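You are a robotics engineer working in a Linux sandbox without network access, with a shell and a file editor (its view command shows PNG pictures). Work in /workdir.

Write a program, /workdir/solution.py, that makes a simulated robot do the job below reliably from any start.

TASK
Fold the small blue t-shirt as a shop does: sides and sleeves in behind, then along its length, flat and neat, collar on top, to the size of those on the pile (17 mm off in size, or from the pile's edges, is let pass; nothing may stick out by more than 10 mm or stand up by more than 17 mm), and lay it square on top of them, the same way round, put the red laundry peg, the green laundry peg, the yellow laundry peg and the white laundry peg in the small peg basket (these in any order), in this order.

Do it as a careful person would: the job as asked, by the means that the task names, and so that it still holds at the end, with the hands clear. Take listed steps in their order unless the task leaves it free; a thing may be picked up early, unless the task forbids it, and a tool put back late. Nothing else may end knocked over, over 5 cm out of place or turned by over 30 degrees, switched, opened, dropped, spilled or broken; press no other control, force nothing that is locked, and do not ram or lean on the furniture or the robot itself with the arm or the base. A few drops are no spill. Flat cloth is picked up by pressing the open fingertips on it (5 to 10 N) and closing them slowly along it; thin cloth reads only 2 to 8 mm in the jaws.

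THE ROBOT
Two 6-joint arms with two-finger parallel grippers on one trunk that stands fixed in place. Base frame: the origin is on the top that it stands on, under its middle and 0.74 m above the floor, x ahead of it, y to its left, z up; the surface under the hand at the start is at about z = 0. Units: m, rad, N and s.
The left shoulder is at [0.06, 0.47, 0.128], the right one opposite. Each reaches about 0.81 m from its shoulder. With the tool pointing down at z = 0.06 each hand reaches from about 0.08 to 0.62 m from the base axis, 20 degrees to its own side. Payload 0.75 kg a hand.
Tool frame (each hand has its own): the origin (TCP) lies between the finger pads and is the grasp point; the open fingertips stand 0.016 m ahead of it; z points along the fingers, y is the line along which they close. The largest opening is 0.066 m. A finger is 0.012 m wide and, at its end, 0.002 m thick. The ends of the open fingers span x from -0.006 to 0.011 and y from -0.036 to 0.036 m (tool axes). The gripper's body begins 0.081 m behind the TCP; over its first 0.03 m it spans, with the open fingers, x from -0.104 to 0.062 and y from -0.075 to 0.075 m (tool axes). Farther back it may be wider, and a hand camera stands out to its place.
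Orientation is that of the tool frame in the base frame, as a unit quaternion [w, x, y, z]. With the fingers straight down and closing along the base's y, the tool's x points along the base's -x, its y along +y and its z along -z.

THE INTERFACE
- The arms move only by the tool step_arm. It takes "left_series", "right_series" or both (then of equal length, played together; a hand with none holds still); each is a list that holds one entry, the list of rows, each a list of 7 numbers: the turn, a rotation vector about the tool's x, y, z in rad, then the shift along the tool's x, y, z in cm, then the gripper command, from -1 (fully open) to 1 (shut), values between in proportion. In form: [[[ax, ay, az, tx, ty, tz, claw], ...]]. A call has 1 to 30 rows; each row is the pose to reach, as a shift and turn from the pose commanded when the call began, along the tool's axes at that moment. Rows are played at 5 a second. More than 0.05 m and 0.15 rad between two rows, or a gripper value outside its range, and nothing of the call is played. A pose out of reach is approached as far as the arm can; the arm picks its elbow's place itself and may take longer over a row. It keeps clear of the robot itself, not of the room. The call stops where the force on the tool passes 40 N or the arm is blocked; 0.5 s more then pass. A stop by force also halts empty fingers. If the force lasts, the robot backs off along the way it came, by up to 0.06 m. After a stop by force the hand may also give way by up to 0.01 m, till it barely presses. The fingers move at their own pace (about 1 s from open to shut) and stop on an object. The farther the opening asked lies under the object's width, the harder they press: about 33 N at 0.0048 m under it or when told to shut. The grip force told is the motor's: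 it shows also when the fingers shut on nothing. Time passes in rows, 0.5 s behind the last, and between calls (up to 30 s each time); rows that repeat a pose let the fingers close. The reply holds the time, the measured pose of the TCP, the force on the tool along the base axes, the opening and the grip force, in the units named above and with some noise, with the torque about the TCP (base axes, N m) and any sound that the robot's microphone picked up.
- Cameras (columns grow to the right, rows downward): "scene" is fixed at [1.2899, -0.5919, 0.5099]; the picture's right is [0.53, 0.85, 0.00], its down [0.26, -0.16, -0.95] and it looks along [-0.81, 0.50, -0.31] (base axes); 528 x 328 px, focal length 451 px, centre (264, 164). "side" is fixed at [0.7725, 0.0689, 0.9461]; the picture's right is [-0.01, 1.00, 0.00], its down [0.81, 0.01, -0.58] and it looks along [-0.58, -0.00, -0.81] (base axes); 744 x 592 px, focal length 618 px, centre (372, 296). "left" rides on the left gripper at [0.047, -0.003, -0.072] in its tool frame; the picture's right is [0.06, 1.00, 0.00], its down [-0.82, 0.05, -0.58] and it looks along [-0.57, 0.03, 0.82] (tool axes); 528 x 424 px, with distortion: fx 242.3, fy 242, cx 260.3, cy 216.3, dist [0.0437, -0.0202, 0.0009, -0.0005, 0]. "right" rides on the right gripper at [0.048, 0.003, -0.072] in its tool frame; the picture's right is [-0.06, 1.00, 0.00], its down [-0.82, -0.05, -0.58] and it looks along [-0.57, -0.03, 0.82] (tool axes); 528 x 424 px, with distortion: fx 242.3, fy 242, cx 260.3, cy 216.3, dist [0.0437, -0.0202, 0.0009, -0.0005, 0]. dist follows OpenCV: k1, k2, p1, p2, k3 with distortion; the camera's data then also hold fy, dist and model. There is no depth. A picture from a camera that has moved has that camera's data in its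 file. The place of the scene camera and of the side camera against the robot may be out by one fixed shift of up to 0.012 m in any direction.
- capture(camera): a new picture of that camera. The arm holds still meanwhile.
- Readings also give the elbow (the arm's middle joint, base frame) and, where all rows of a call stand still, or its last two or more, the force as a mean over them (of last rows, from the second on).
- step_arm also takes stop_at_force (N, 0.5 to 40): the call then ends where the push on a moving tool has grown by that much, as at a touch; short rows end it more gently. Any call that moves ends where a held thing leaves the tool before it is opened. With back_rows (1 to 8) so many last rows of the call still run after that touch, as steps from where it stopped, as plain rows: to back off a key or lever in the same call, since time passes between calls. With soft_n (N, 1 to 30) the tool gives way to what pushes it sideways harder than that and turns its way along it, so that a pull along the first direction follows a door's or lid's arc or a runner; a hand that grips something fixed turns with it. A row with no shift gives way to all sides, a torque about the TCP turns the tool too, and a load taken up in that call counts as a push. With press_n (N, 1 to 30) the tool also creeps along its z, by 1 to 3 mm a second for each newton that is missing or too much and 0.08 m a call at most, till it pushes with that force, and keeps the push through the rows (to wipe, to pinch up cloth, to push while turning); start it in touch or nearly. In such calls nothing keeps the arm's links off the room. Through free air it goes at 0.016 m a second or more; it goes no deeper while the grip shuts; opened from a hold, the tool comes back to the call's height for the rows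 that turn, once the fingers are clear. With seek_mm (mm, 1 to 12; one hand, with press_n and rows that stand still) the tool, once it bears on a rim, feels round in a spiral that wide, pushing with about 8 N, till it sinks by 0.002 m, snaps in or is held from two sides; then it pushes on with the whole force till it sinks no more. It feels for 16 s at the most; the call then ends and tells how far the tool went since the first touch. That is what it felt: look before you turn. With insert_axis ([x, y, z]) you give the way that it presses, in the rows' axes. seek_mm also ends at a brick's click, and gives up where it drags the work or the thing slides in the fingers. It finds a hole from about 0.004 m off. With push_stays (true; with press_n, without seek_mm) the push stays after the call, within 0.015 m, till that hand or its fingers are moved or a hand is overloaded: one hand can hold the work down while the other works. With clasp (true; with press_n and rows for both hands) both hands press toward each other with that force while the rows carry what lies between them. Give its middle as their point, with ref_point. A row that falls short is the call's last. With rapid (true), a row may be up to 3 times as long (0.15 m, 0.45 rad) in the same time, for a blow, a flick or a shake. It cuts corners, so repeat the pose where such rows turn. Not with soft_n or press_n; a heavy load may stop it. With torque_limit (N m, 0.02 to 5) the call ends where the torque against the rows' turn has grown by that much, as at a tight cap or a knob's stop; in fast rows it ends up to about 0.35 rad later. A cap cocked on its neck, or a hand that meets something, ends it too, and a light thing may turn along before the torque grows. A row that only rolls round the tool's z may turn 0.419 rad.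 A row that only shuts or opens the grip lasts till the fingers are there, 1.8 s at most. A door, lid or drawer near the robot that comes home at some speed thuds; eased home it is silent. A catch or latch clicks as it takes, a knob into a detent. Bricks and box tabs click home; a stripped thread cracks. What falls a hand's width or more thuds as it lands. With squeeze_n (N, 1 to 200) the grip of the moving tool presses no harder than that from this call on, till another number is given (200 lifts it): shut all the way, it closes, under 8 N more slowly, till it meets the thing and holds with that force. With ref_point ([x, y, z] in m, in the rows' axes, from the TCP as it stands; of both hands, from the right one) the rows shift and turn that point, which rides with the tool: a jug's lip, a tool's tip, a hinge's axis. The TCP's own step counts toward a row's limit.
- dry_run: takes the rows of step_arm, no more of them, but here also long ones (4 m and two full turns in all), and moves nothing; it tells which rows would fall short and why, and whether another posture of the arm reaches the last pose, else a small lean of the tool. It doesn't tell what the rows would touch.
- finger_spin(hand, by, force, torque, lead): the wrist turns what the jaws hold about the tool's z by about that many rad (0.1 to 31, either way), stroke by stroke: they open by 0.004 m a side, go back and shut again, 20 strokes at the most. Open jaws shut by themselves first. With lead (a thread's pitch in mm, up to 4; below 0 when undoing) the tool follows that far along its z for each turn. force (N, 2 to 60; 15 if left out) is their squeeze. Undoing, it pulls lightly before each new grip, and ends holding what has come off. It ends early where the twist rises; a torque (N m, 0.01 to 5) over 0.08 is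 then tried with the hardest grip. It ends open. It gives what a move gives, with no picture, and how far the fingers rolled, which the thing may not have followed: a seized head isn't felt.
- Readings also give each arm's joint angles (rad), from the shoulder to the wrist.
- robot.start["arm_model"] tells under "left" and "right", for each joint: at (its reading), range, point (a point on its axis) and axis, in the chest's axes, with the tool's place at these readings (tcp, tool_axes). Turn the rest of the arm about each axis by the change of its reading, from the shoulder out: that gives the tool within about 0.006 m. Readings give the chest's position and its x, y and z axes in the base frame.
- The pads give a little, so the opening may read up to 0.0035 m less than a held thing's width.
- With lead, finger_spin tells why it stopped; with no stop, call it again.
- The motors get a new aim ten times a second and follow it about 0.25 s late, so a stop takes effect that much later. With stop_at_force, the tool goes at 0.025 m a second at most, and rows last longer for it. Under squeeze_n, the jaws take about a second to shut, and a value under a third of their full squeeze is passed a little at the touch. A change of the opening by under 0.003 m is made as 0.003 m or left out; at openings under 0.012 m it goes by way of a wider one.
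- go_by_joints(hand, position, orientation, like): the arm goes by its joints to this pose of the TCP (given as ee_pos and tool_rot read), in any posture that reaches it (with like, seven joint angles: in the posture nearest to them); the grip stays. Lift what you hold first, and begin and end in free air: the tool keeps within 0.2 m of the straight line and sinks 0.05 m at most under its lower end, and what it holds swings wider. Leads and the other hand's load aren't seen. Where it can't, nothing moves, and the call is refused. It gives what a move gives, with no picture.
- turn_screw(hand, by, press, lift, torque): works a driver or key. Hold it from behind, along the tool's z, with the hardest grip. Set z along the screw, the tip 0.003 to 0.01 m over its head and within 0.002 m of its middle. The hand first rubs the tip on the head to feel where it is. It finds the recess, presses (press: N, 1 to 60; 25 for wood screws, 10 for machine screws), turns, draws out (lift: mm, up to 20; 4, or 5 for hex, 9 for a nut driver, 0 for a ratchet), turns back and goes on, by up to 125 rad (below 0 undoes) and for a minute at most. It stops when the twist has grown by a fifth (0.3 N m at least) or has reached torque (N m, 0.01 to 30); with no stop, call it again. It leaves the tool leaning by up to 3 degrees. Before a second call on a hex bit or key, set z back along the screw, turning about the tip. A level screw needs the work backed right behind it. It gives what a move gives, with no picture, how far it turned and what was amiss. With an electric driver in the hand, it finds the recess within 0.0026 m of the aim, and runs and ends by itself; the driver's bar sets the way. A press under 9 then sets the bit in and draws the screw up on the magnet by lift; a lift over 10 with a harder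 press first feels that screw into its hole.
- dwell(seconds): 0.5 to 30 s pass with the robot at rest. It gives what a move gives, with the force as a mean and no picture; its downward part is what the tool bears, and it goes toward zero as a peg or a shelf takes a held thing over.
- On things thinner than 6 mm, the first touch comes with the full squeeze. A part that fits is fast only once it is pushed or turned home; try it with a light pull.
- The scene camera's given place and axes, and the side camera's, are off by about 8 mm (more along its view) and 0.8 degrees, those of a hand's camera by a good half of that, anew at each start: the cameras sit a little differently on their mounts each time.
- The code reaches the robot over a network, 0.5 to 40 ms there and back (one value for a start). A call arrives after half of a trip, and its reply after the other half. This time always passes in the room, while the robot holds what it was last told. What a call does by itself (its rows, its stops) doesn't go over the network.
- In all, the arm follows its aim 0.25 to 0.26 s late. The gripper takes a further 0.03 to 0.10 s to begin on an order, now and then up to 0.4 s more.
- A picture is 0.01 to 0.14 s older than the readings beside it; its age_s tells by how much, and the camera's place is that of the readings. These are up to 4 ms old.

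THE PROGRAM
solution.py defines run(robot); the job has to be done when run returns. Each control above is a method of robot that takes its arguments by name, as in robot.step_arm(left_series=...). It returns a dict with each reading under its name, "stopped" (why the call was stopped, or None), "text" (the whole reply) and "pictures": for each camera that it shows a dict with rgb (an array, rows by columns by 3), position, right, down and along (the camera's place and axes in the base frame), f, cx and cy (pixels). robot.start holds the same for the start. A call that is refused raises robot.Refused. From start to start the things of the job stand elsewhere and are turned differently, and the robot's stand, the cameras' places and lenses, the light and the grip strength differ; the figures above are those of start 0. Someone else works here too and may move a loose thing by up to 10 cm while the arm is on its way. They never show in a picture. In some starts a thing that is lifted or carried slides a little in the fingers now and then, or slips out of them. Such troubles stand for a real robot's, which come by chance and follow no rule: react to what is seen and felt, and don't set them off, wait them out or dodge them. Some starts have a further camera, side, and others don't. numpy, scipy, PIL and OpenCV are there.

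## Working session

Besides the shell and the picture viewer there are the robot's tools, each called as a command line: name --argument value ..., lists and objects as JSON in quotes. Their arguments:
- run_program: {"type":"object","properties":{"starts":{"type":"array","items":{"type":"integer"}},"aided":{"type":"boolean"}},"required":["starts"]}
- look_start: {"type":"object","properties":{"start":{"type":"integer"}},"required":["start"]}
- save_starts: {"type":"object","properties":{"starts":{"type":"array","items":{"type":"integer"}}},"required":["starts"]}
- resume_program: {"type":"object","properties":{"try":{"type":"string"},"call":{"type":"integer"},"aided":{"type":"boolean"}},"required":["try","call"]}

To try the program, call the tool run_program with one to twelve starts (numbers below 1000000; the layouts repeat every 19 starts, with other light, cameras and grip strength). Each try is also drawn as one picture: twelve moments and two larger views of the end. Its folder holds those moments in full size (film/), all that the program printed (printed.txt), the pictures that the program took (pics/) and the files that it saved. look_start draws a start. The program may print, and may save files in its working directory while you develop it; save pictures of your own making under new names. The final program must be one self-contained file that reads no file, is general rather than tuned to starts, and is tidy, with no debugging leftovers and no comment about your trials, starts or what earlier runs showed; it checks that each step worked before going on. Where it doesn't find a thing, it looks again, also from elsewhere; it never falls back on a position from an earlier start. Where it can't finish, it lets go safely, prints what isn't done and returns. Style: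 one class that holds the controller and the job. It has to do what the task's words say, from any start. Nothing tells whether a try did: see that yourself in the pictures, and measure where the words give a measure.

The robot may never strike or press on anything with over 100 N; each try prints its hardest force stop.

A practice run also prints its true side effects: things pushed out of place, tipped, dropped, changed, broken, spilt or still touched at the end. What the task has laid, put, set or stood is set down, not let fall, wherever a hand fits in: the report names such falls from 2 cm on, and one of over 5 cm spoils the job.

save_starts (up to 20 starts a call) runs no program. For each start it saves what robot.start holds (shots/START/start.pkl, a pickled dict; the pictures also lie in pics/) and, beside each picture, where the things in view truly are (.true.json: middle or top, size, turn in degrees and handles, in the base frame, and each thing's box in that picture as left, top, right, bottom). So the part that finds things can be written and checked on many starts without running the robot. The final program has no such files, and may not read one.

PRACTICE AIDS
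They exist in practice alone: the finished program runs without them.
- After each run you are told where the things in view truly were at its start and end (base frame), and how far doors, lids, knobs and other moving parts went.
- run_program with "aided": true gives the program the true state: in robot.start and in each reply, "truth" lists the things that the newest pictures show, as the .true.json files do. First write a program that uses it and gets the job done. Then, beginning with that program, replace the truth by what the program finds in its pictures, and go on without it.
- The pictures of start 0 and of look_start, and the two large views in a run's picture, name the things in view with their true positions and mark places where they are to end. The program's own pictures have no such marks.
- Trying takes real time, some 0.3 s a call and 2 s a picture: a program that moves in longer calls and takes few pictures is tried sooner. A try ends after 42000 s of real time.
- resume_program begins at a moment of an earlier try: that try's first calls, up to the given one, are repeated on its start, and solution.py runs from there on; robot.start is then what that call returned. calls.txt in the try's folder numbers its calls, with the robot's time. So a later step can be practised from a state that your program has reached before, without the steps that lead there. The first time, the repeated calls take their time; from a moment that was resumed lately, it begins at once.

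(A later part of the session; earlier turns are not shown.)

```bash
cd /workdir; mkdir -p dev; cat > dev/mont.py <<'E'
import cv2,numpy as np
def mont(ims,cols,path,w=None):
    if w: ims=[cv2.resize(i,(w,int(i.shape[0]*w/i.shape[1])),interpolation=cv2.INTER_AREA if w<i.shape[1] else cv2.INTER_CUBIC) for i in ims]
    H=max(i.shape[0] for i in ims);W=max(i.shape[1] for i in ims)
    rows=(len(ims)+cols-1)//cols
    o=np.zeros((rows*H,cols*W,3),np.uint8)
    for k,i in enumerate(ims):
        if i.ndim==2: i=cv2.cvtColor(i,cv2.COLOR_GRAY2BGR)
        o[k//cols*H:k//cols*H+i.shape[0],k%cols*W:k%cols*W+i.shape[1]]=i
    cv2.imwrite(path,o)
E
python3 -c "
import sys;sys.path.insert(0,'dev')
from mont import *
import pickle,json,glob
ims=[]
for s in range(20):
    st=pickle.load(open(f'shots/{s}/start.pkl','rb'))
    i=st['pictures']['side']['rgb'][:,:,::-1].copy()
    cv2.putText(i,str(s),(10,40),0,1.3,(0,0,255),3)
    ims.append(i)
    print(s,{c:(p['rgb'].shape[:2],np.round(p['position'],2).tolist(),p['f']) for c,p in st['pictures'].items() if c in('side','scene')},st['left_ee_pos'],st['right_ee_pos'])
mont(ims[:9],3,'dev/a.png',640);mont(ims[9:],4,'dev/b.png',500)
for s in range(20):
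    T={}
    for f in glob.glob(f'shots/{s}/pics/*.true.json'):
        d=json.load(open(f))
        for t in (d if isinstance(d,list) else d['things']): T[t['name']]=t
    print(s)
    for t in T.values(): print('   ',{k:v for k,v in t.items() if 'box' not in k})
"
```

```text
0 {'scene': ((328, 528), [1.29, -0.59, 0.51], 450.6), 'side': ((592, 744), [0.77, 0.07, 0.95], 617.9)} [0.3959, 0.4693, 0.2045] [0.2794, -0.3115, 0.36]
1 {'scene': ((328, 528), [1.11, 0.19, 0.57], 406.7), 'side': ((592, 744), [1.17, -0.38, 1.03], 813.3)} [0.3955, 0.4707, 0.2041] [0.2873, -0.3487, 0.3341]
2 {'scene': ((328, 528), [0.7, -0.69, 0.39], 372.3), 'side': ((592, 744), [0.77, -0.12, 0.91], 601.4)} [0.3971, 0.4703, 0.3074] [0.3286, -0.3138, 0.3132]
3 {'scene': ((328, 528), [1.02, -0.33, 0.54], 410.3), 'side': ((592, 744), [1.01, -0.15, 1.2], 806.4)} [0.3972, 0.4695, 0.3057] [0.348, -0.3862, 0.3096]
4 {'scene': ((328, 528), [0.87, -0.53, 0.41], 382.3), 'side': ((592, 744), [0.94, 0.25, 1.06], 813.3)} [0.2902, 0.0111, 0.2356] [0.3378, -0.3954, 0.2985]
5 {'scene': ((328, 528), [0.98, 0.47, 0.49], 416.9), 'side': ((592, 744), [0.96, -0.28, 0.72], 573.2)} [0.397, 0.4697, 0.2854] [0.3362, -0.3863, 0.2914]
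6 {'scene': ((328, 528), [0.91, -0.41, 0.51], 389.8), 'side': ((592, 744), [0.75, 0.13, 0.79], 686.6)} [0.351, 0.0502, 0.2349] [0.4203, -0.356, 0.2378]
7 {'scene': ((328, 528), [0.88, -0.46, 0.36], 419.4), 'side': ((592, 744), [0.71, 0.13, 0.8], 683.2)} [0.3485, 0.0636, 0.2357] [0.4057, -0.2977, 0.2376]
8 {'scene': ((328, 528), [0.8, -0.5, 0.52], 430.5), 'side': ((592, 744), [0.94, -1.07, 1.16], 813.3)} [0.2902, 0.0117, 0.2359] [0.3679, -0.433, 0.3037]
9 {'scene': ((328, 528), [0.94, -1.07, 0.47], 450.6), 'side': ((592, 744), [0.99, 0.32, 1.08], 813.3)} [0.3528, 0.0405, 0.2386] [0.2857, -0.2101, 0.2975]
10 {'scene': ((328, 528), [0.87, -0.54, 0.39], 395.8), 'side': ((592, 744), [0.73, 0.14, 0.79], 708.2)} [0.29, 0.0049, 0.2356] [0.2683, -0.2312, 0.3301]
11 {'scene': ((328, 528), [0.82, -0.66, 0.42], 367.6), 'side': ((592, 744), [0.89, -0.11, 0.74], 757.7)} [0.2903, 0.0081, 0.2358] [0.351, -0.2977, 0.2614]
12 {'scene': ((328, 528), [1.04, -0.32, 0.39], 435.6), 'side': ((592, 744), [0.7, 0.45, 0.64], 813.3)} [0.2899, 0.0077, 0.2357] [0.2852, -0.3063, 0.354]
13 {'scene': ((328, 528), [0.7, -0.64, 0.47], 365.0), 'side': ((592, 744), [0.86, 0.14, 0.65], 786.3)} [0.2897, 0.0169, 0.2362] [0.3119, -0.279, 0.3055]
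14 {'scene': ((328, 528), [0.76, 0.51, 0.43], 450.6), 'side': ((592, 744), [0.77, -0.37, 0.74], 613.1)} [0.3514, 0.0493, 0.2358] [0.2758, -0.2225, 0.328]
15 {'scene': ((328, 528), [1.04, 0.07, 0.58], 360.2), 'side': ((592, 744), [0.39, 0.58, 0.93], 813.3)} [0.3968, 0.4706, 0.264] [0.2673, -0.3841, 0.2687]
16 {'scene': ((328, 528), [0.63, 0.59, 0.34], 450.6), 'side': ((592, 744), [0.88, 0.04, 1.13], 813.3)} [0.3485, 0.0665, 0.2362] [0.3879, -0.3207, 0.2384]
17 {'scene': ((328, 528), [0.76, -0.72, 0.45], 358.3), 'side': ((592, 744), [0.73, -0.22, 0.88], 725.3)} [0.29, 0.0174, 0.2351] [0.4034, -0.4348, 0.2696]
18 {'scene': ((328, 528), [1.17, -0.08, 0.41], 356.1), 'side': ((592, 744), [0.88, -0.53, 0.73], 639.4)} [0.3967, 0.4693, 0.2889] [0.3342, -0.3903, 0.2938]
19 {'scene': ((328, 528), [0.95, -0.46, 0.32], 434.1), 'side': ((592, 744), [1.02, -0.29, 1.05], 813.3)} [0.2905, 0.0127, 0.235] [0.343, -0.4116, 0.2842]
0
    {'name': 'small blue t-shirt', 'centre': [0.311, 0.153, 0.033], 'corners': [[0.437, 0.189, 0.002], [0.292, 0.281, 0.003], [0.219, 0.123, 0.044], [0.377, 0.065, 0.008]], 'top_z': 0.107, 'own_corners': [[0.331, 0.09, 0.002], [0.338, 0.123, 0.001], [0.267, 0.213, 0.001], [0.365, 0.09, 0.001]], 'lies_open': 0.21, 'neck': [0.294, 0.099, 0.03]}
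    {'name': 'red laundry peg', 'centre': [0.371, -0.389, 0.008], 'size': [0.076, 0.018, 0.016], 'yaw': 164.0, 'tilt': 0, 'foot_top_z': [0.0, 0.016]}
    {'name': 'small peg basket', 'centre': [0.159, -0.218, 0.027], 'size': [0.19, 0.181, 0.053], 'yaw': 86.0, 'tilt': 0, 'foot_top_z': [0.0, 0.053]}
    {'name': 'green laundry peg', 'centre': [0.336, -0.3, 0.008], 'size': [0.076, 0.018, 0.016], 'yaw': -18.0, 'tilt': 0, 'foot_top_z': [0.0, 0.016]}
    {'name': 'yellow laundry peg', 'centre': [0.319, -0.204, 0.008], 'size': [0.076, 0.018, 0.016], 'yaw': -151.0, 'tilt': 0, 'foot_top_z': [0.0, 0.016]}
    {'name': 'white laundry peg', 'centre': [0.436, -0.054, 0.008], 'size': [0.076, 0.018, 0.016], 'yaw': 111.0, 'tilt': 0, 'foot_top_z': [0.0, 0.016]}
    {'name': 'folded yellow t-shirt', 'centre': [0.314, 0.522, 0.031], 'size': [0.189, 0.229, 0.021], 'yaw': 93.0, 'tilt': 0, 'foot_top_z': [0.021, 0.042]}
    {'name': 'folded cream t-shirt', 'centre': [0.303, 0.516, 0.01], 'size': [0.189, 0.229, 0.021], 'yaw': 91.0, 'tilt': 0, 'foot_top_z': [-0.002, 0.022]}
1
    {'name': 'small blue t-shirt', 'centre': [0.305, 0.146, 0.033], 'corners': [[0.423, 0.087, 0.002], [0.377, 0.253, 0.003], [0.217, 0.185, 0.044], [0.295, 0.036, 0.008]], 'top_z': 0.107, 'own_corners': [[0.278, 0.086, 0.002], [0.305, 0.105, 0.001], [0.313, 0.22, 0.001], [0.302, 0.063, 0.001]], 'lies_open': 0.2, 'neck': [0.257, 0.117, 0.03]}
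    {'name': 'red laundry peg', 'centre': [0.445, -0.387, 0.008], 'size': [0.076, 0.018, 0.016], 'yaw': -99.0, 'tilt': 0, 'foot_top_z': [0.0, 0.016]}
    {'name': 'small peg basket', 'centre': [0.25, -0.341, 0.027], 'size': [0.19, 0.181, 0.053], 'yaw': 87.0, 'tilt': 0, 'foot_top_z': [0.0, 0.053]}
    {'name': 'green laundry peg', 'centre': [0.278, -0.211, 0.008], 'size': [0.076, 0.018, 0.016], 'yaw': -173.0, 'tilt': 0, 'foot_top_z': [0.0, 0.016]}
    {'name': 'yellow laundry peg', 'centre': [0.457, -0.208, 0.008], 'size': [0.076, 0.018, 0.016], 'yaw': 3.0, 'tilt': 0, 'foot_top_z': [0.0, 0.016]}
    {'name': 'white laundry peg', 'centre': [0.322, -0.077, 0.008], 'size': [0.076, 0.018, 0.016], 'yaw': -86.0, 'tilt': 0, 'foot_top_z': [0.0, 0.016]}
    {'name': 'folded yellow t-shirt', 'centre': [0.317, 0.43, 0.031], 'size': [0.189, 0.229, 0.021], 'yaw': 91.0, 'tilt': 0, 'foot_top_z': [0.021, 0.042]}
    {'name': 'folded cream t-shirt', 'centre': [0.307, 0.426, 0.01], 'size': [0.189, 0.229, 0.021], 'yaw': 89.0, 'tilt': 0, 'foot_top_z': [-0.002, 0.022]}
2
    {'name': 'small blue t-shirt', 'centre': [0.247, 0.202, 0.033], 'corners': [[0.377, 0.224, 0.002], [0.241, 0.331, 0.003], [0.153, 0.181, 0.044], [0.304, 0.107, 0.008]], 'top_z': 0.107, 'own_corners': [[0.261, 0.137, 0.002], [0.271, 0.169, 0.001], [0.209, 0.266, 0.001], [0.294, 0.133, 0.001]], 'lies_open': 0.21, 'neck': [0.225, 0.15, 0.03]}
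    {'name': 'red laundry peg', 'centre': [0.336, -0.279, 0.008], 'size': [0.076, 0.018, 0.016], 'yaw': -86.0, 'tilt': 0, 'foot_top_z': [0.0, 0.016]}
    {'name': 'small peg basket', 'centre': [0.127, -0.208, 0.027], 'size': [0.19, 0.181, 0.053], 'yaw': 61.0, 'tilt': 0, 'foot_top_z': [0.0, 0.053]}
    {'name': 'green laundry peg', 'centre': [0.438, -0.296, 0.008], 'size': [0.076, 0.018, 0.016], 'yaw': 90.0, 'tilt': 0, 'foot_top_z': [0.0, 0.016]}
    {'name': 'yellow laundry peg', 'centre': [0.416, -0.207, 0.008], 'size': [0.076, 0.018, 0.016], 'yaw': 164.0, 'tilt': 0, 'foot_top_z': [0.0, 0.016]}
    {'name': 'white laundry peg', 'centre': [0.352, -0.095, 0.008], 'size': [0.076, 0.018, 0.016], 'yaw': 177.0, 'tilt': 0, 'foot_top_z': [0.0, 0.016]}
    {'name': 'folded yellow t-shirt', 'centre': [0.307, 0.543, 0.031], 'size': [0.189, 0.229, 0.021], 'yaw': 60.0, 'tilt': 0, 'foot_top_z': [0.021, 0.042]}
    {'name': 'folded cream t-shirt', 'centre': [0.298, 0.54, 0.01], 'size': [0.189, 0.229, 0.021], 'yaw': 57.0, 'tilt': 0, 'foot_top_z': [-0.002, 0.022]}
3
    {'name': 'small blue t-shirt', 'centre': [0.346, 0.126, 0.033], 'corners': [[0.469, 0.173, 0.002], [0.316, 0.252, 0.003], [0.258, 0.088, 0.044], [0.42, 0.044, 0.008]], 'top_z': 0.107, 'own_corners': [[0.372, 0.065, 0.002], [0.376, 0.098, 0.001], [0.297, 0.182, 0.001], [0.405, 0.067, 0.001]], 'lies_open': 0.21, 'neck': [0.335, 0.071, 0.03]}
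    {'name': 'red laundry peg', 'centre': [0.318, -0.419, 0.008], 'size': [0.076, 0.018, 0.016], 'yaw': 63.0, 'tilt': 0, 'foot_top_z': [0.0, 0.016]}
    {'name': 'small peg basket', 'centre': [0.205, -0.214, 0.027], 'size': [0.19, 0.181, 0.053], 'yaw': 69.0, 'tilt': 0, 'foot_top_z': [0.0, 0.053]}
    {'name': 'green laundry peg', 'centre': [0.4, -0.315, 0.008], 'size': [0.076, 0.018, 0.016], 'yaw': 82.0, 'tilt': 0, 'foot_top_z': [0.0, 0.016]}
    {'name': 'yellow laundry peg', 'centre': [0.394, -0.218, 0.008], 'size': [0.076, 0.018, 0.016], 'yaw': 173.0, 'tilt': 0, 'foot_top_z': [0.0, 0.016]}
    {'name': 'white laundry peg', 'centre': [0.403, -0.15, 0.008], 'size': [0.076, 0.018, 0.016], 'yaw': -53.0, 'tilt': 0, 'foot_top_z': [0.0, 0.016]}
    {'name': 'folded yellow t-shirt', 'centre': [0.359, 0.476, 0.031], 'size': [0.189, 0.229, 0.021], 'yaw': 100.0, 'tilt': 0, 'foot_top_z': [0.021, 0.042]}
    {'name': 'folded cream t-shirt', 'centre': [0.348, 0.464, 0.01], 'size': [0.189, 0.229, 0.021], 'yaw': 97.0, 'tilt': 0, 'foot_top_z': [-0.002, 0.022]}
4
    {'name': 'small blue t-shirt', 'centre': [0.237, 0.077, 0.033], 'corners': [[0.369, 0.082, 0.002], [0.249, 0.206, 0.003], [0.141, 0.07, 0.044], [0.28, -0.025, 0.008]], 'top_z': 0.107, 'own_corners': [[0.242, 0.011, 0.002], [0.257, 0.041, 0.001], [0.209, 0.146, 0.001], [0.274, 0.003, 0.001]], 'lies_open': 0.21, 'neck': [0.208, 0.028, 0.03]}
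    {'name': 'red laundry peg', 'centre': [0.413, -0.316, 0.008], 'size': [0.076, 0.018, 0.016], 'yaw': -35.0, 'tilt': 0, 'foot_top_z': [0.0, 0.016]}
    {'name': 'small peg basket', 'centre': [0.163, -0.274, 0.027], 'size': [0.19, 0.181, 0.053], 'yaw': 90.0, 'tilt': 0, 'foot_top_z': [0.0, 0.053]}
    {'name': 'green laundry peg', 'centre': [0.445, -0.25, 0.008], 'size': [0.076, 0.018, 0.016], 'yaw': -179.0, 'tilt': 0, 'foot_top_z': [0.0, 0.016]}
    {'name': 'yellow laundry peg', 'centre': [0.312, -0.277, 0.008], 'size': [0.076, 0.018, 0.016], 'yaw': 157.0, 'tilt': 0, 'foot_top_z': [0.0, 0.016]}
    {'name': 'white laundry peg', 'centre': [0.407, -0.107, 0.008], 'size': [0.076, 0.018, 0.016], 'yaw': 53.0, 'tilt': 0, 'foot_top_z': [0.0, 0.016]}
5
    {'name': 'small blue t-shirt', 'centre': [0.328, 0.038, 0.033], 'corners': [[0.458, 0.061, 0.002], [0.321, 0.167, 0.003], [0.234, 0.016, 0.044], [0.386, -0.057, 0.008]], 'top_z': 0.107, 'own_corners': [[0.343, -0.027, 0.002], [0.353, 0.005, 0.001], [0.29, 0.102, 0.001], [0.376, -0.031, 0.001]], 'lies_open': 0.21, 'neck': [0.307, -0.015, 0.03]}
    {'name': 'red laundry peg', 'centre': [0.331, -0.476, 0.008], 'size': [0.076, 0.018, 0.016], 'yaw': -37.0, 'tilt': 0, 'foot_top_z': [0.0, 0.016]}
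    {'name': 'small peg basket', 'centre': [0.107, -0.212, 0.027], 'size': [0.19, 0.181, 0.053], 'yaw': 115.0, 'tilt': 0, 'foot_top_z': [0.0, 0.053]}
    {'name': 'green laundry peg', 'centre': [0.42, -0.399, 0.008], 'size': [0.076, 0.018, 0.016], 'yaw': 154.0, 'tilt': 0, 'foot_top_z': [0.0, 0.016]}
    {'name': 'yellow laundry peg', 'centre': [0.277, -0.331, 0.008], 'size': [0.076, 0.018, 0.016], 'yaw': -86.0, 'tilt': 0, 'foot_top_z': [0.0, 0.016]}
    {'name': 'white laundry peg', 'centre': [0.415, -0.293, 0.008], 'size': [0.076, 0.018, 0.016], 'yaw': 114.0, 'tilt': 0, 'foot_top_z': [0.0, 0.016]}
    {'name': 'folded yellow t-shirt', 'centre': [0.303, 0.367, 0.031], 'size': [0.189, 0.229, 0.021], 'yaw': 90.0, 'tilt': 0, 'foot_top_z': [0.021, 0.042]}
    {'name': 'folded cream t-shirt', 'centre': [0.293, 0.364, 0.01], 'size': [0.189, 0.229, 0.021], 'yaw': 87.0, 'tilt': 0, 'foot_top_z': [-0.002, 0.022]}
6
    {'name': 'small blue t-shirt', 'centre': [0.294, 0.206, 0.033], 'corners': [[0.424, 0.229, 0.002], [0.287, 0.335, 0.003], [0.201, 0.184, 0.045], [0.352, 0.111, 0.008]], 'top_z': 0.107, 'own_corners': [[0.309, 0.141, 0.002], [0.319, 0.173, 0.001], [0.256, 0.27, 0.001], [0.342, 0.137, 0.001]], 'lies_open': 0.21, 'neck': [0.273, 0.153, 0.031]}
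    {'name': 'red laundry peg', 'centre': [0.392, -0.358, 0.008], 'size': [0.076, 0.018, 0.016], 'yaw': 178.0, 'tilt': 0, 'foot_top_z': [0.0, 0.016]}
    {'name': 'small peg basket', 'centre': [0.207, -0.194, 0.027], 'size': [0.19, 0.181, 0.053], 'yaw': 106.0, 'tilt': 0, 'foot_top_z': [0.0, 0.053]}
    {'name': 'green laundry peg', 'centre': [0.435, -0.269, 0.008], 'size': [0.076, 0.018, 0.016], 'yaw': -174.0, 'tilt': 0, 'foot_top_z': [0.0, 0.016]}
    {'name': 'yellow laundry peg', 'centre': [0.433, -0.178, 0.008], 'size': [0.076, 0.018, 0.016], 'yaw': -12.0, 'tilt': 0, 'foot_top_z': [0.0, 0.016]}
    {'name': 'white laundry peg', 'centre': [0.424, 0.032, 0.008], 'size': [0.076, 0.018, 0.016], 'yaw': -179.0, 'tilt': 0, 'foot_top_z': [0.0, 0.016]}
7
    {'name': 'small blue t-shirt', 'centre': [0.302, 0.192, 0.033], 'corners': [[0.433, 0.203, 0.002], [0.306, 0.311, 0.001], [0.206, 0.181, 0.045], [0.35, 0.093, 0.008]], 'top_z': 0.107, 'own_corners': [[0.31, 0.127, 0.002], [0.323, 0.157, 0.001], [0.27, 0.26, 0.001], [0.342, 0.12, 0.001]], 'lies_open': 0.2, 'neck': [0.275, 0.142, 0.031]}
    {'name': 'red laundry peg', 'centre': [0.283, -0.188, 0.008], 'size': [0.076, 0.018, 0.016], 'yaw': -127.0, 'tilt': 0, 'foot_top_z': [0.0, 0.016]}
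    {'name': 'small peg basket', 'centre': [0.135, -0.188, 0.027], 'size': [0.19, 0.181, 0.053], 'yaw': 85.0, 'tilt': 0, 'foot_top_z': [0.0, 0.053]}
    {'name': 'green laundry peg', 'centre': [0.424, -0.253, 0.008], 'size': [0.076, 0.018, 0.016], 'yaw': 171.0, 'tilt': 0, 'foot_top_z': [0.0, 0.016]}
    {'name': 'yellow laundry peg', 'centre': [0.457, -0.17, 0.008], 'size': [0.076, 0.018, 0.016], 'yaw': 161.0, 'tilt': 0, 'foot_top_z': [0.0, 0.016]}
    {'name': 'white laundry peg', 'centre': [0.418, 0.057, 0.008], 'size': [0.076, 0.018, 0.016], 'yaw': -70.0, 'tilt': 0, 'foot_top_z': [0.0, 0.016]}
    {'name': 'folded yellow t-shirt', 'centre': [0.337, 0.403, 0.031], 'size': [0.189, 0.229, 0.021], 'yaw': 89.0, 'tilt': 0, 'foot_top_z': [0.021, 0.042]}
    {'name': 'folded cream t-shirt', 'centre': [0.327, 0.401, 0.01], 'size': [0.189, 0.229, 0.021], 'yaw': 86.0, 'tilt': 0, 'foot_top_z': [-0.002, 0.022]}
8
    {'name': 'small blue t-shirt', 'centre': [0.199, 0.111, 0.033], 'corners': [[0.331, 0.097, 0.002], [0.229, 0.236, 0.003], [0.103, 0.116, 0.044], [0.229, 0.004, 0.008]], 'top_z': 0.107, 'own_corners': [[0.196, 0.044, 0.002], [0.214, 0.072, 0.001], [0.181, 0.183, 0.001], [0.226, 0.032, 0.001]], 'lies_open': 0.21, 'neck': [0.164, 0.066, 0.03]}
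    {'name': 'red laundry peg', 'centre': [0.253, -0.361, 0.008], 'size': [0.076, 0.018, 0.016], 'yaw': 163.0, 'tilt': 0, 'foot_top_z': [0.0, 0.016]}
    {'name': 'small peg basket', 'centre': [0.082, -0.247, 0.027], 'size': [0.19, 0.181, 0.053], 'yaw': 80.0, 'tilt': 0, 'foot_top_z': [0.0, 0.053]}
    {'name': 'green laundry peg', 'centre': [0.292, -0.22, 0.008], 'size': [0.076, 0.018, 0.016], 'yaw': 157.0, 'tilt': 0, 'foot_top_z': [0.0, 0.016]}
    {'name': 'yellow laundry peg', 'centre': [0.419, -0.056, 0.008], 'size': [0.076, 0.018, 0.016], 'yaw': -94.0, 'tilt': 0, 'foot_top_z': [0.0, 0.016]}
    {'name': 'white laundry peg', 'centre': [0.298, -0.025, 0.008], 'size': [0.076, 0.018, 0.016], 'yaw': -98.0, 'tilt': 0, 'foot_top_z': [0.0, 0.016]}
    {'name': 'folded yellow t-shirt', 'centre': [0.299, 0.395, 0.031], 'size': [0.189, 0.229, 0.021], 'yaw': 87.0, 'tilt': 0, 'foot_top_z': [0.021, 0.042]}
    {'name': 'folded cream t-shirt', 'centre': [0.289, 0.395, 0.01], 'size': [0.189, 0.229, 0.021], 'yaw': 84.0, 'tilt': 0, 'foot_top_z': [-0.002, 0.022]}
9
    {'name': 'small blue t-shirt', 'centre': [0.337, 0.1, 0.033], 'corners': [[0.465, 0.131, 0.002], [0.323, 0.228, 0.003], [0.245, 0.073, 0.045], [0.4, 0.009, 0.008]], 'top_z': 0.107, 'own_corners': [[0.356, 0.036, 0.002], [0.364, 0.068, 0.001], [0.295, 0.161, 0.001], [0.389, 0.034, 0.001]], 'lies_open': 0.21, 'neck': [0.319, 0.046, 0.031]}
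    {'name': 'red laundry peg', 'centre': [0.473, -0.392, 0.008], 'size': [0.076, 0.018, 0.016], 'yaw': 24.0, 'tilt': 0, 'foot_top_z': [0.0, 0.016]}
    {'name': 'small peg basket', 'centre': [0.215, -0.223, 0.027], 'size': [0.19, 0.181, 0.053], 'yaw': 128.0, 'tilt': 0, 'foot_top_z': [0.0, 0.053]}
    {'name': 'green laundry peg', 'centre': [0.413, -0.3, 0.008], 'size': [0.076, 0.018, 0.016], 'yaw': 178.0, 'tilt': 0, 'foot_top_z': [0.0, 0.016]}
    {'name': 'yellow laundry peg', 'centre': [0.394, -0.145, 0.008], 'size': [0.076, 0.018, 0.016], 'yaw': -72.0, 'tilt': 0, 'foot_top_z': [0.0, 0.016]}
    {'name': 'white laundry peg', 'centre': [0.47, -0.069, 0.008], 'size': [0.076, 0.018, 0.016], 'yaw': 77.0, 'tilt': 0, 'foot_top_z': [0.0, 0.016]}
10
    {'name': 'small blue t-shirt', 'centre': [0.313, 0.108, 0.033], 'corners': [[0.444, 0.099, 0.002], [0.338, 0.235, 0.003], [0.217, 0.111, 0.044], [0.345, 0.002, 0.008]], 'top_z': 0.107, 'own_corners': [[0.311, 0.042, 0.002], [0.328, 0.07, 0.001], [0.292, 0.18, 0.001], [0.342, 0.03, 0.001]], 'lies_open': 0.2, 'neck': [0.279, 0.062, 0.03]}
    {'name': 'red laundry peg', 'centre': [0.351, -0.359, 0.008], 'size': [0.076, 0.018, 0.016], 'yaw': 96.0, 'tilt': 0, 'foot_top_z': [0.0, 0.016]}
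    {'name': 'small peg basket', 'centre': [0.2, -0.183, 0.027], 'size': [0.19, 0.181, 0.053], 'yaw': 100.0, 'tilt': 0, 'foot_top_z': [0.0, 0.053]}
    {'name': 'green laundry peg', 'centre': [0.423, -0.276, 0.008], 'size': [0.076, 0.018, 0.016], 'yaw': 152.0, 'tilt': 0, 'foot_top_z': [0.0, 0.016]}
    {'name': 'yellow laundry peg', 'centre': [0.414, -0.206, 0.008], 'size': [0.076, 0.018, 0.016], 'yaw': -173.0, 'tilt': 0, 'foot_top_z': [0.0, 0.016]}
    {'name': 'white laundry peg', 'centre': [0.441, -0.11, 0.008], 'size': [0.076, 0.018, 0.016], 'yaw': -152.0, 'tilt': 0, 'foot_top_z': [0.0, 0.016]}
11
    {'name': 'small blue t-shirt', 'centre': [0.278, 0.207, 0.033], 'corners': [[0.398, 0.151, 0.002], [0.347, 0.316, 0.003], [0.189, 0.244, 0.044], [0.271, 0.096, 0.008]], 'top_z': 0.107, 'own_corners': [[0.253, 0.145, 0.002], [0.279, 0.166, 0.001], [0.284, 0.281, 0.001], [0.278, 0.123, 0.001]], 'lies_open': 0.21, 'neck': [0.231, 0.176, 0.03]}
    {'name': 'red laundry peg', 'centre': [0.431, -0.376, 0.008], 'size': [0.076, 0.018, 0.016], 'yaw': -166.0, 'tilt': 0, 'foot_top_z': [0.0, 0.016]}
    {'name': 'small peg basket', 'centre': [0.16, -0.257, 0.027], 'size': [0.19, 0.181, 0.053], 'yaw': 77.0, 'tilt': 0, 'foot_top_z': [0.0, 0.053]}
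    {'name': 'green laundry peg', 'centre': [0.375, -0.272, 0.008], 'size': [0.076, 0.018, 0.016], 'yaw': -67.0, 'tilt': 0, 'foot_top_z': [0.0, 0.016]}
    {'name': 'yellow laundry peg', 'centre': [0.439, -0.156, 0.008], 'size': [0.076, 0.018, 0.016], 'yaw': -151.0, 'tilt': 0, 'foot_top_z': [0.0, 0.016]}
    {'name': 'white laundry peg', 'centre': [0.319, -0.145, 0.008], 'size': [0.076, 0.018, 0.016], 'yaw': -82.0, 'tilt': 0, 'foot_top_z': [0.0, 0.016]}
12
    {'name': 'small blue t-shirt', 'centre': [0.258, 0.165, 0.033], 'corners': [[0.388, 0.143, 0.002], [0.295, 0.288, 0.003], [0.163, 0.177, 0.045], [0.28, 0.057, 0.008]], 'top_z': 0.107, 'own_corners': [[0.25, 0.099, 0.002], [0.27, 0.126, 0.001], [0.244, 0.238, 0.001], [0.28, 0.084, 0.001]], 'lies_open': 0.2, 'neck': [0.22, 0.123, 0.031]}
    {'name': 'red laundry peg', 'centre': [0.393, -0.415, 0.008], 'size': [0.076, 0.018, 0.016], 'yaw': -17.0, 'tilt': 0, 'foot_top_z': [0.0, 0.016]}
    {'name': 'small peg basket', 'centre': [0.218, -0.185, 0.027], 'size': [0.19, 0.181, 0.053], 'yaw': 82.0, 'tilt': 0, 'foot_top_z': [0.0, 0.053]}
    {'name': 'green laundry peg', 'centre': [0.439, -0.294, 0.008], 'size': [0.076, 0.018, 0.016], 'yaw': 53.0, 'tilt': 0, 'foot_top_z': [0.0, 0.016]}
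    {'name': 'yellow laundry peg', 'centre': [0.476, -0.22, 0.008], 'size': [0.076, 0.018, 0.016], 'yaw': -164.0, 'tilt': 0, 'foot_top_z': [0.0, 0.016]}
    {'name': 'white laundry peg', 'centre': [0.459, -0.026, 0.008], 'size': [0.076, 0.018, 0.016], 'yaw': 100.0, 'tilt': 0, 'foot_top_z': [0.0, 0.016]}
13
    {'name': 'small blue t-shirt', 'centre': [0.231, 0.169, 0.033], 'corners': [[0.361, 0.188, 0.002], [0.229, 0.298, 0.003], [0.136, 0.152, 0.045], [0.284, 0.073, 0.008]], 'top_z': 0.107, 'own_corners': [[0.243, 0.104, 0.002], [0.254, 0.135, 0.001], [0.195, 0.235, 0.001], [0.276, 0.099, 0.001]], 'lies_open': 0.21, 'neck': [0.207, 0.118, 0.031]}
    {'name': 'red laundry peg', 'centre': [0.454, -0.224, 0.008], 'size': [0.076, 0.018, 0.016], 'yaw': -32.0, 'tilt': 0, 'foot_top_z': [0.0, 0.016]}
    {'name': 'small peg basket', 'centre': [0.183, -0.258, 0.027], 'size': [0.19, 0.181, 0.053], 'yaw': 57.0, 'tilt': 0, 'foot_top_z': [0.0, 0.053]}
    {'name': 'green laundry peg', 'centre': [0.37, -0.282, 0.008], 'size': [0.076, 0.018, 0.016], 'yaw': -54.0, 'tilt': 0, 'foot_top_z': [0.0, 0.016]}
    {'name': 'yellow laundry peg', 'centre': [0.351, -0.118, 0.008], 'size': [0.076, 0.018, 0.016], 'yaw': 71.0, 'tilt': 0, 'foot_top_z': [0.0, 0.016]}
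    {'name': 'white laundry peg', 'centre': [0.388, -0.017, 0.008], 'size': [0.076, 0.018, 0.016], 'yaw': -139.0, 'tilt': 0, 'foot_top_z': [0.0, 0.016]}
14
    {'name': 'small blue t-shirt', 'centre': [0.272, 0.182, 0.033], 'corners': [[0.402, 0.203, 0.002], [0.268, 0.311, 0.003], [0.178, 0.163, 0.044], [0.327, 0.086, 0.008]], 'top_z': 0.107, 'own_corners': [[0.285, 0.117, 0.002], [0.296, 0.148, 0.001], [0.235, 0.247, 0.001], [0.318, 0.113, 0.001]], 'lies_open': 0.21, 'neck': [0.25, 0.13, 0.03]}
    {'name': 'red laundry peg', 'centre': [0.386, -0.334, 0.008], 'size': [0.076, 0.018, 0.016], 'yaw': 48.0, 'tilt': 0, 'foot_top_z': [0.0, 0.016]}
    {'name': 'small peg basket', 'centre': [0.177, -0.234, 0.027], 'size': [0.19, 0.181, 0.053], 'yaw': 117.0, 'tilt': 0, 'foot_top_z': [0.0, 0.053]}
    {'name': 'green laundry peg', 'centre': [0.469, -0.187, 0.008], 'size': [0.076, 0.018, 0.016], 'yaw': 11.0, 'tilt': 0, 'foot_top_z': [0.0, 0.016]}
    {'name': 'yellow laundry peg', 'centre': [0.352, -0.23, 0.008], 'size': [0.076, 0.018, 0.016], 'yaw': 52.0, 'tilt': 0, 'foot_top_z': [0.0, 0.016]}
    {'name': 'white laundry peg', 'centre': [0.401, -0.119, 0.008], 'size': [0.076, 0.018, 0.016], 'yaw': -167.0, 'tilt': 0, 'foot_top_z': [0.0, 0.016]}
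15
    {'name': 'small blue t-shirt', 'centre': [0.255, 0.1, 0.033], 'corners': [[0.387, 0.096, 0.002], [0.276, 0.228, 0.003], [0.159, 0.1, 0.045], [0.291, -0.004, 0.008]], 'top_z': 0.107, 'own_corners': [[0.256, 0.034, 0.002], [0.272, 0.063, 0.001], [0.232, 0.171, 0.001], [0.287, 0.023, 0.001]], 'lies_open': 0.21, 'neck': [0.223, 0.054, 0.031]}
    {'name': 'red laundry peg', 'centre': [0.206, -0.41, 0.008], 'size': [0.076, 0.018, 0.016], 'yaw': 52.0, 'tilt': 0, 'foot_top_z': [0.0, 0.016]}
    {'name': 'small peg basket', 'centre': [0.111, -0.248, 0.027], 'size': [0.19, 0.181, 0.053], 'yaw': 98.0, 'tilt': 0, 'foot_top_z': [0.0, 0.053]}
    {'name': 'green laundry peg', 'centre': [0.352, -0.405, 0.008], 'size': [0.076, 0.018, 0.016], 'yaw': 150.0, 'tilt': 0, 'foot_top_z': [0.0, 0.016]}
    {'name': 'yellow laundry peg', 'centre': [0.332, -0.185, 0.008], 'size': [0.076, 0.018, 0.016], 'yaw': 141.0, 'tilt': 0, 'foot_top_z': [0.0, 0.016]}
    {'name': 'white laundry peg', 'centre': [0.344, -0.305, 0.008], 'size': [0.076, 0.018, 0.016], 'yaw': 79.0, 'tilt': 0, 'foot_top_z': [0.0, 0.016]}
    {'name': 'folded yellow t-shirt', 'centre': [0.297, 0.403, 0.031], 'size': [0.189, 0.229, 0.021], 'yaw': 86.0, 'tilt': 0, 'foot_top_z': [0.021, 0.042]}
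    {'name': 'folded cream t-shirt', 'centre': [0.287, 0.404, 0.01], 'size': [0.189, 0.229, 0.021], 'yaw': 83.0, 'tilt': 0, 'foot_top_z': [-0.002, 0.022]}
16
    {'name': 'small blue t-shirt', 'centre': [0.203, 0.155, 0.033], 'corners': [[0.327, 0.11, 0.002], [0.262, 0.27, 0.003], [0.111, 0.183, 0.044], [0.205, 0.044, 0.008]], 'top_z': 0.107, 'own_corners': [[0.183, 0.091, 0.002], [0.207, 0.114, 0.001], [0.202, 0.229, 0.001], [0.21, 0.072, 0.001]], 'lies_open': 0.2, 'neck': [0.158, 0.12, 0.03]}
    {'name': 'red laundry peg', 'centre': [0.314, -0.333, 0.008], 'size': [0.076, 0.018, 0.016], 'yaw': 53.0, 'tilt': 0, 'foot_top_z': [0.0, 0.016]}
    {'name': 'small peg basket', 'centre': [0.191, -0.117, 0.027], 'size': [0.19, 0.181, 0.053], 'yaw': 128.0, 'tilt': 0, 'foot_top_z': [0.0, 0.053]}
    {'name': 'green laundry peg', 'centre': [0.404, -0.247, 0.008], 'size': [0.076, 0.018, 0.016], 'yaw': -86.0, 'tilt': 0, 'foot_top_z': [0.0, 0.016]}
    {'name': 'yellow laundry peg', 'centre': [0.474, -0.208, 0.008], 'size': [0.076, 0.018, 0.016], 'yaw': 111.0, 'tilt': 0, 'foot_top_z': [0.0, 0.016]}
    {'name': 'white laundry peg', 'centre': [0.39, -0.015, 0.008], 'size': [0.076, 0.018, 0.016], 'yaw': -35.0, 'tilt': 0, 'foot_top_z': [0.0, 0.016]}
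    {'name': 'folded yellow t-shirt', 'centre': [0.307, 0.403, 0.031], 'size': [0.189, 0.229, 0.021], 'yaw': 75.0, 'tilt': 0, 'foot_top_z': [0.021, 0.042]}
    {'name': 'folded cream t-shirt', 'centre': [0.297, 0.403, 0.01], 'size': [0.189, 0.229, 0.021], 'yaw': 72.0, 'tilt': 0, 'foot_top_z': [-0.002, 0.022]}
17
    {'name': 'small blue t-shirt', 'centre': [0.274, 0.116, 0.033], 'corners': [[0.406, 0.124, 0.002], [0.283, 0.244, 0.003], [0.179, 0.106, 0.044], [0.32, 0.015, 0.008]], 'top_z': 0.107, 'own_corners': [[0.281, 0.05, 0.002], [0.295, 0.08, 0.001], [0.244, 0.184, 0.001], [0.314, 0.042, 0.001]], 'lies_open': 0.21, 'neck': [0.247, 0.066, 0.03]}
    {'name': 'red laundry peg', 'centre': [0.403, -0.404, 0.008], 'size': [0.076, 0.018, 0.016], 'yaw': -75.0, 'tilt': 0, 'foot_top_z': [0.0, 0.016]}
    {'name': 'small peg basket', 'centre': [0.182, -0.211, 0.027], 'size': [0.19, 0.181, 0.053], 'yaw': 76.0, 'tilt': 0, 'foot_top_z': [0.0, 0.053]}
    {'name': 'green laundry peg', 'centre': [0.405, -0.317, 0.008], 'size': [0.076, 0.018, 0.016], 'yaw': -138.0, 'tilt': 0, 'foot_top_z': [0.0, 0.016]}
    {'name': 'yellow laundry peg', 'centre': [0.437, -0.183, 0.008], 'size': [0.076, 0.018, 0.016], 'yaw': -147.0, 'tilt': 0, 'foot_top_z': [0.0, 0.016]}
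    {'name': 'white laundry peg', 'centre': [0.232, -0.041, 0.008], 'size': [0.076, 0.018, 0.016], 'yaw': -24.0, 'tilt': 0, 'foot_top_z': [0.0, 0.016]}
18
    {'name': 'small blue t-shirt', 'centre': [0.306, 0.066, 0.033], 'corners': [[0.434, 0.095, 0.002], [0.294, 0.195, 0.003], [0.213, 0.041, 0.044], [0.367, -0.026, 0.008]], 'top_z': 0.107, 'own_corners': [[0.323, 0.002, 0.002], [0.332, 0.034, 0.001], [0.265, 0.129, 0.001], [0.356, 0.0, 0.001]], 'lies_open': 0.21, 'neck': [0.287, 0.013, 0.03]}
    {'name': 'red laundry peg', 'centre': [0.353, -0.501, 0.008], 'size': [0.076, 0.018, 0.016], 'yaw': 73.0, 'tilt': 0, 'foot_top_z': [0.0, 0.016]}
    {'name': 'small peg basket', 'centre': [0.147, -0.229, 0.027], 'size': [0.19, 0.181, 0.053], 'yaw': 55.0, 'tilt': 0, 'foot_top_z': [0.0, 0.053]}
    {'name': 'green laundry peg', 'centre': [0.381, -0.283, 0.008], 'size': [0.076, 0.018, 0.016], 'yaw': 172.0, 'tilt': 0, 'foot_top_z': [0.0, 0.016]}
    {'name': 'yellow laundry peg', 'centre': [0.461, -0.333, 0.008], 'size': [0.076, 0.018, 0.016], 'yaw': -110.0, 'tilt': 0, 'foot_top_z': [0.0, 0.016]}
    {'name': 'white laundry peg', 'centre': [0.381, -0.109, 0.008], 'size': [0.076, 0.018, 0.016], 'yaw': -6.0, 'tilt': 0, 'foot_top_z': [0.0, 0.016]}
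    {'name': 'folded yellow t-shirt', 'centre': [0.264, 0.312, 0.031], 'size': [0.189, 0.229, 0.021], 'yaw': 79.0, 'tilt': 0, 'foot_top_z': [0.021, 0.042]}
    {'name': 'folded cream t-shirt', 'centre': [0.254, 0.314, 0.01], 'size': [0.189, 0.229, 0.021], 'yaw': 76.0, 'tilt': 0, 'foot_top_z': [-0.002, 0.022]}
19
    {'name': 'small blue t-shirt', 'centre': [0.311, 0.153, 0.033], 'corners': [[0.438, 0.189, 0.002], [0.292, 0.281, 0.003], [0.219, 0.123, 0.044], [0.377, 0.065, 0.008]], 'top_z': 0.107, 'own_corners': [[0.331, 0.09, 0.002], [0.338, 0.123, 0.001], [0.267, 0.213, 0.001], [0.365, 0.09, 0.001]], 'lies_open': 0.21, 'neck': [0.294, 0.099, 0.03]}
    {'name': 'red laundry peg', 'centre': [0.371, -0.389, 0.008], 'size': [0.076, 0.018, 0.016], 'yaw': 164.0, 'tilt': 0, 'foot_top_z': [0.0, 0.016]}
    {'name': 'small peg basket', 'centre': [0.159, -0.218, 0.027], 'size': [0.19, 0.181, 0.053], 'yaw': 86.0, 'tilt': 0, 'foot_top_z': [0.0, 0.053]}
    {'name': 'green laundry peg', 'centre': [0.336, -0.3, 0.008], 'size': [0.076, 0.018, 0.016], 'yaw': -18.0, 'tilt': 0, 'foot_top_z': [0.0, 0.016]}
    {'name': 'yellow laundry peg', 'centre': [0.319, -0.204, 0.008], 'size': [0.076, 0.018, 0.016], 'yaw': -151.0, 'tilt': 0, 'foot_top_z': [0.0, 0.016]}
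    {'name': 'white laundry peg', 'centre': [0.436, -0.054, 0.008], 'size': [0.076, 0.018, 0.016], 'yaw': 111.0, 'tilt': 0, 'foot_top_z': [0.0, 0.016]}
```

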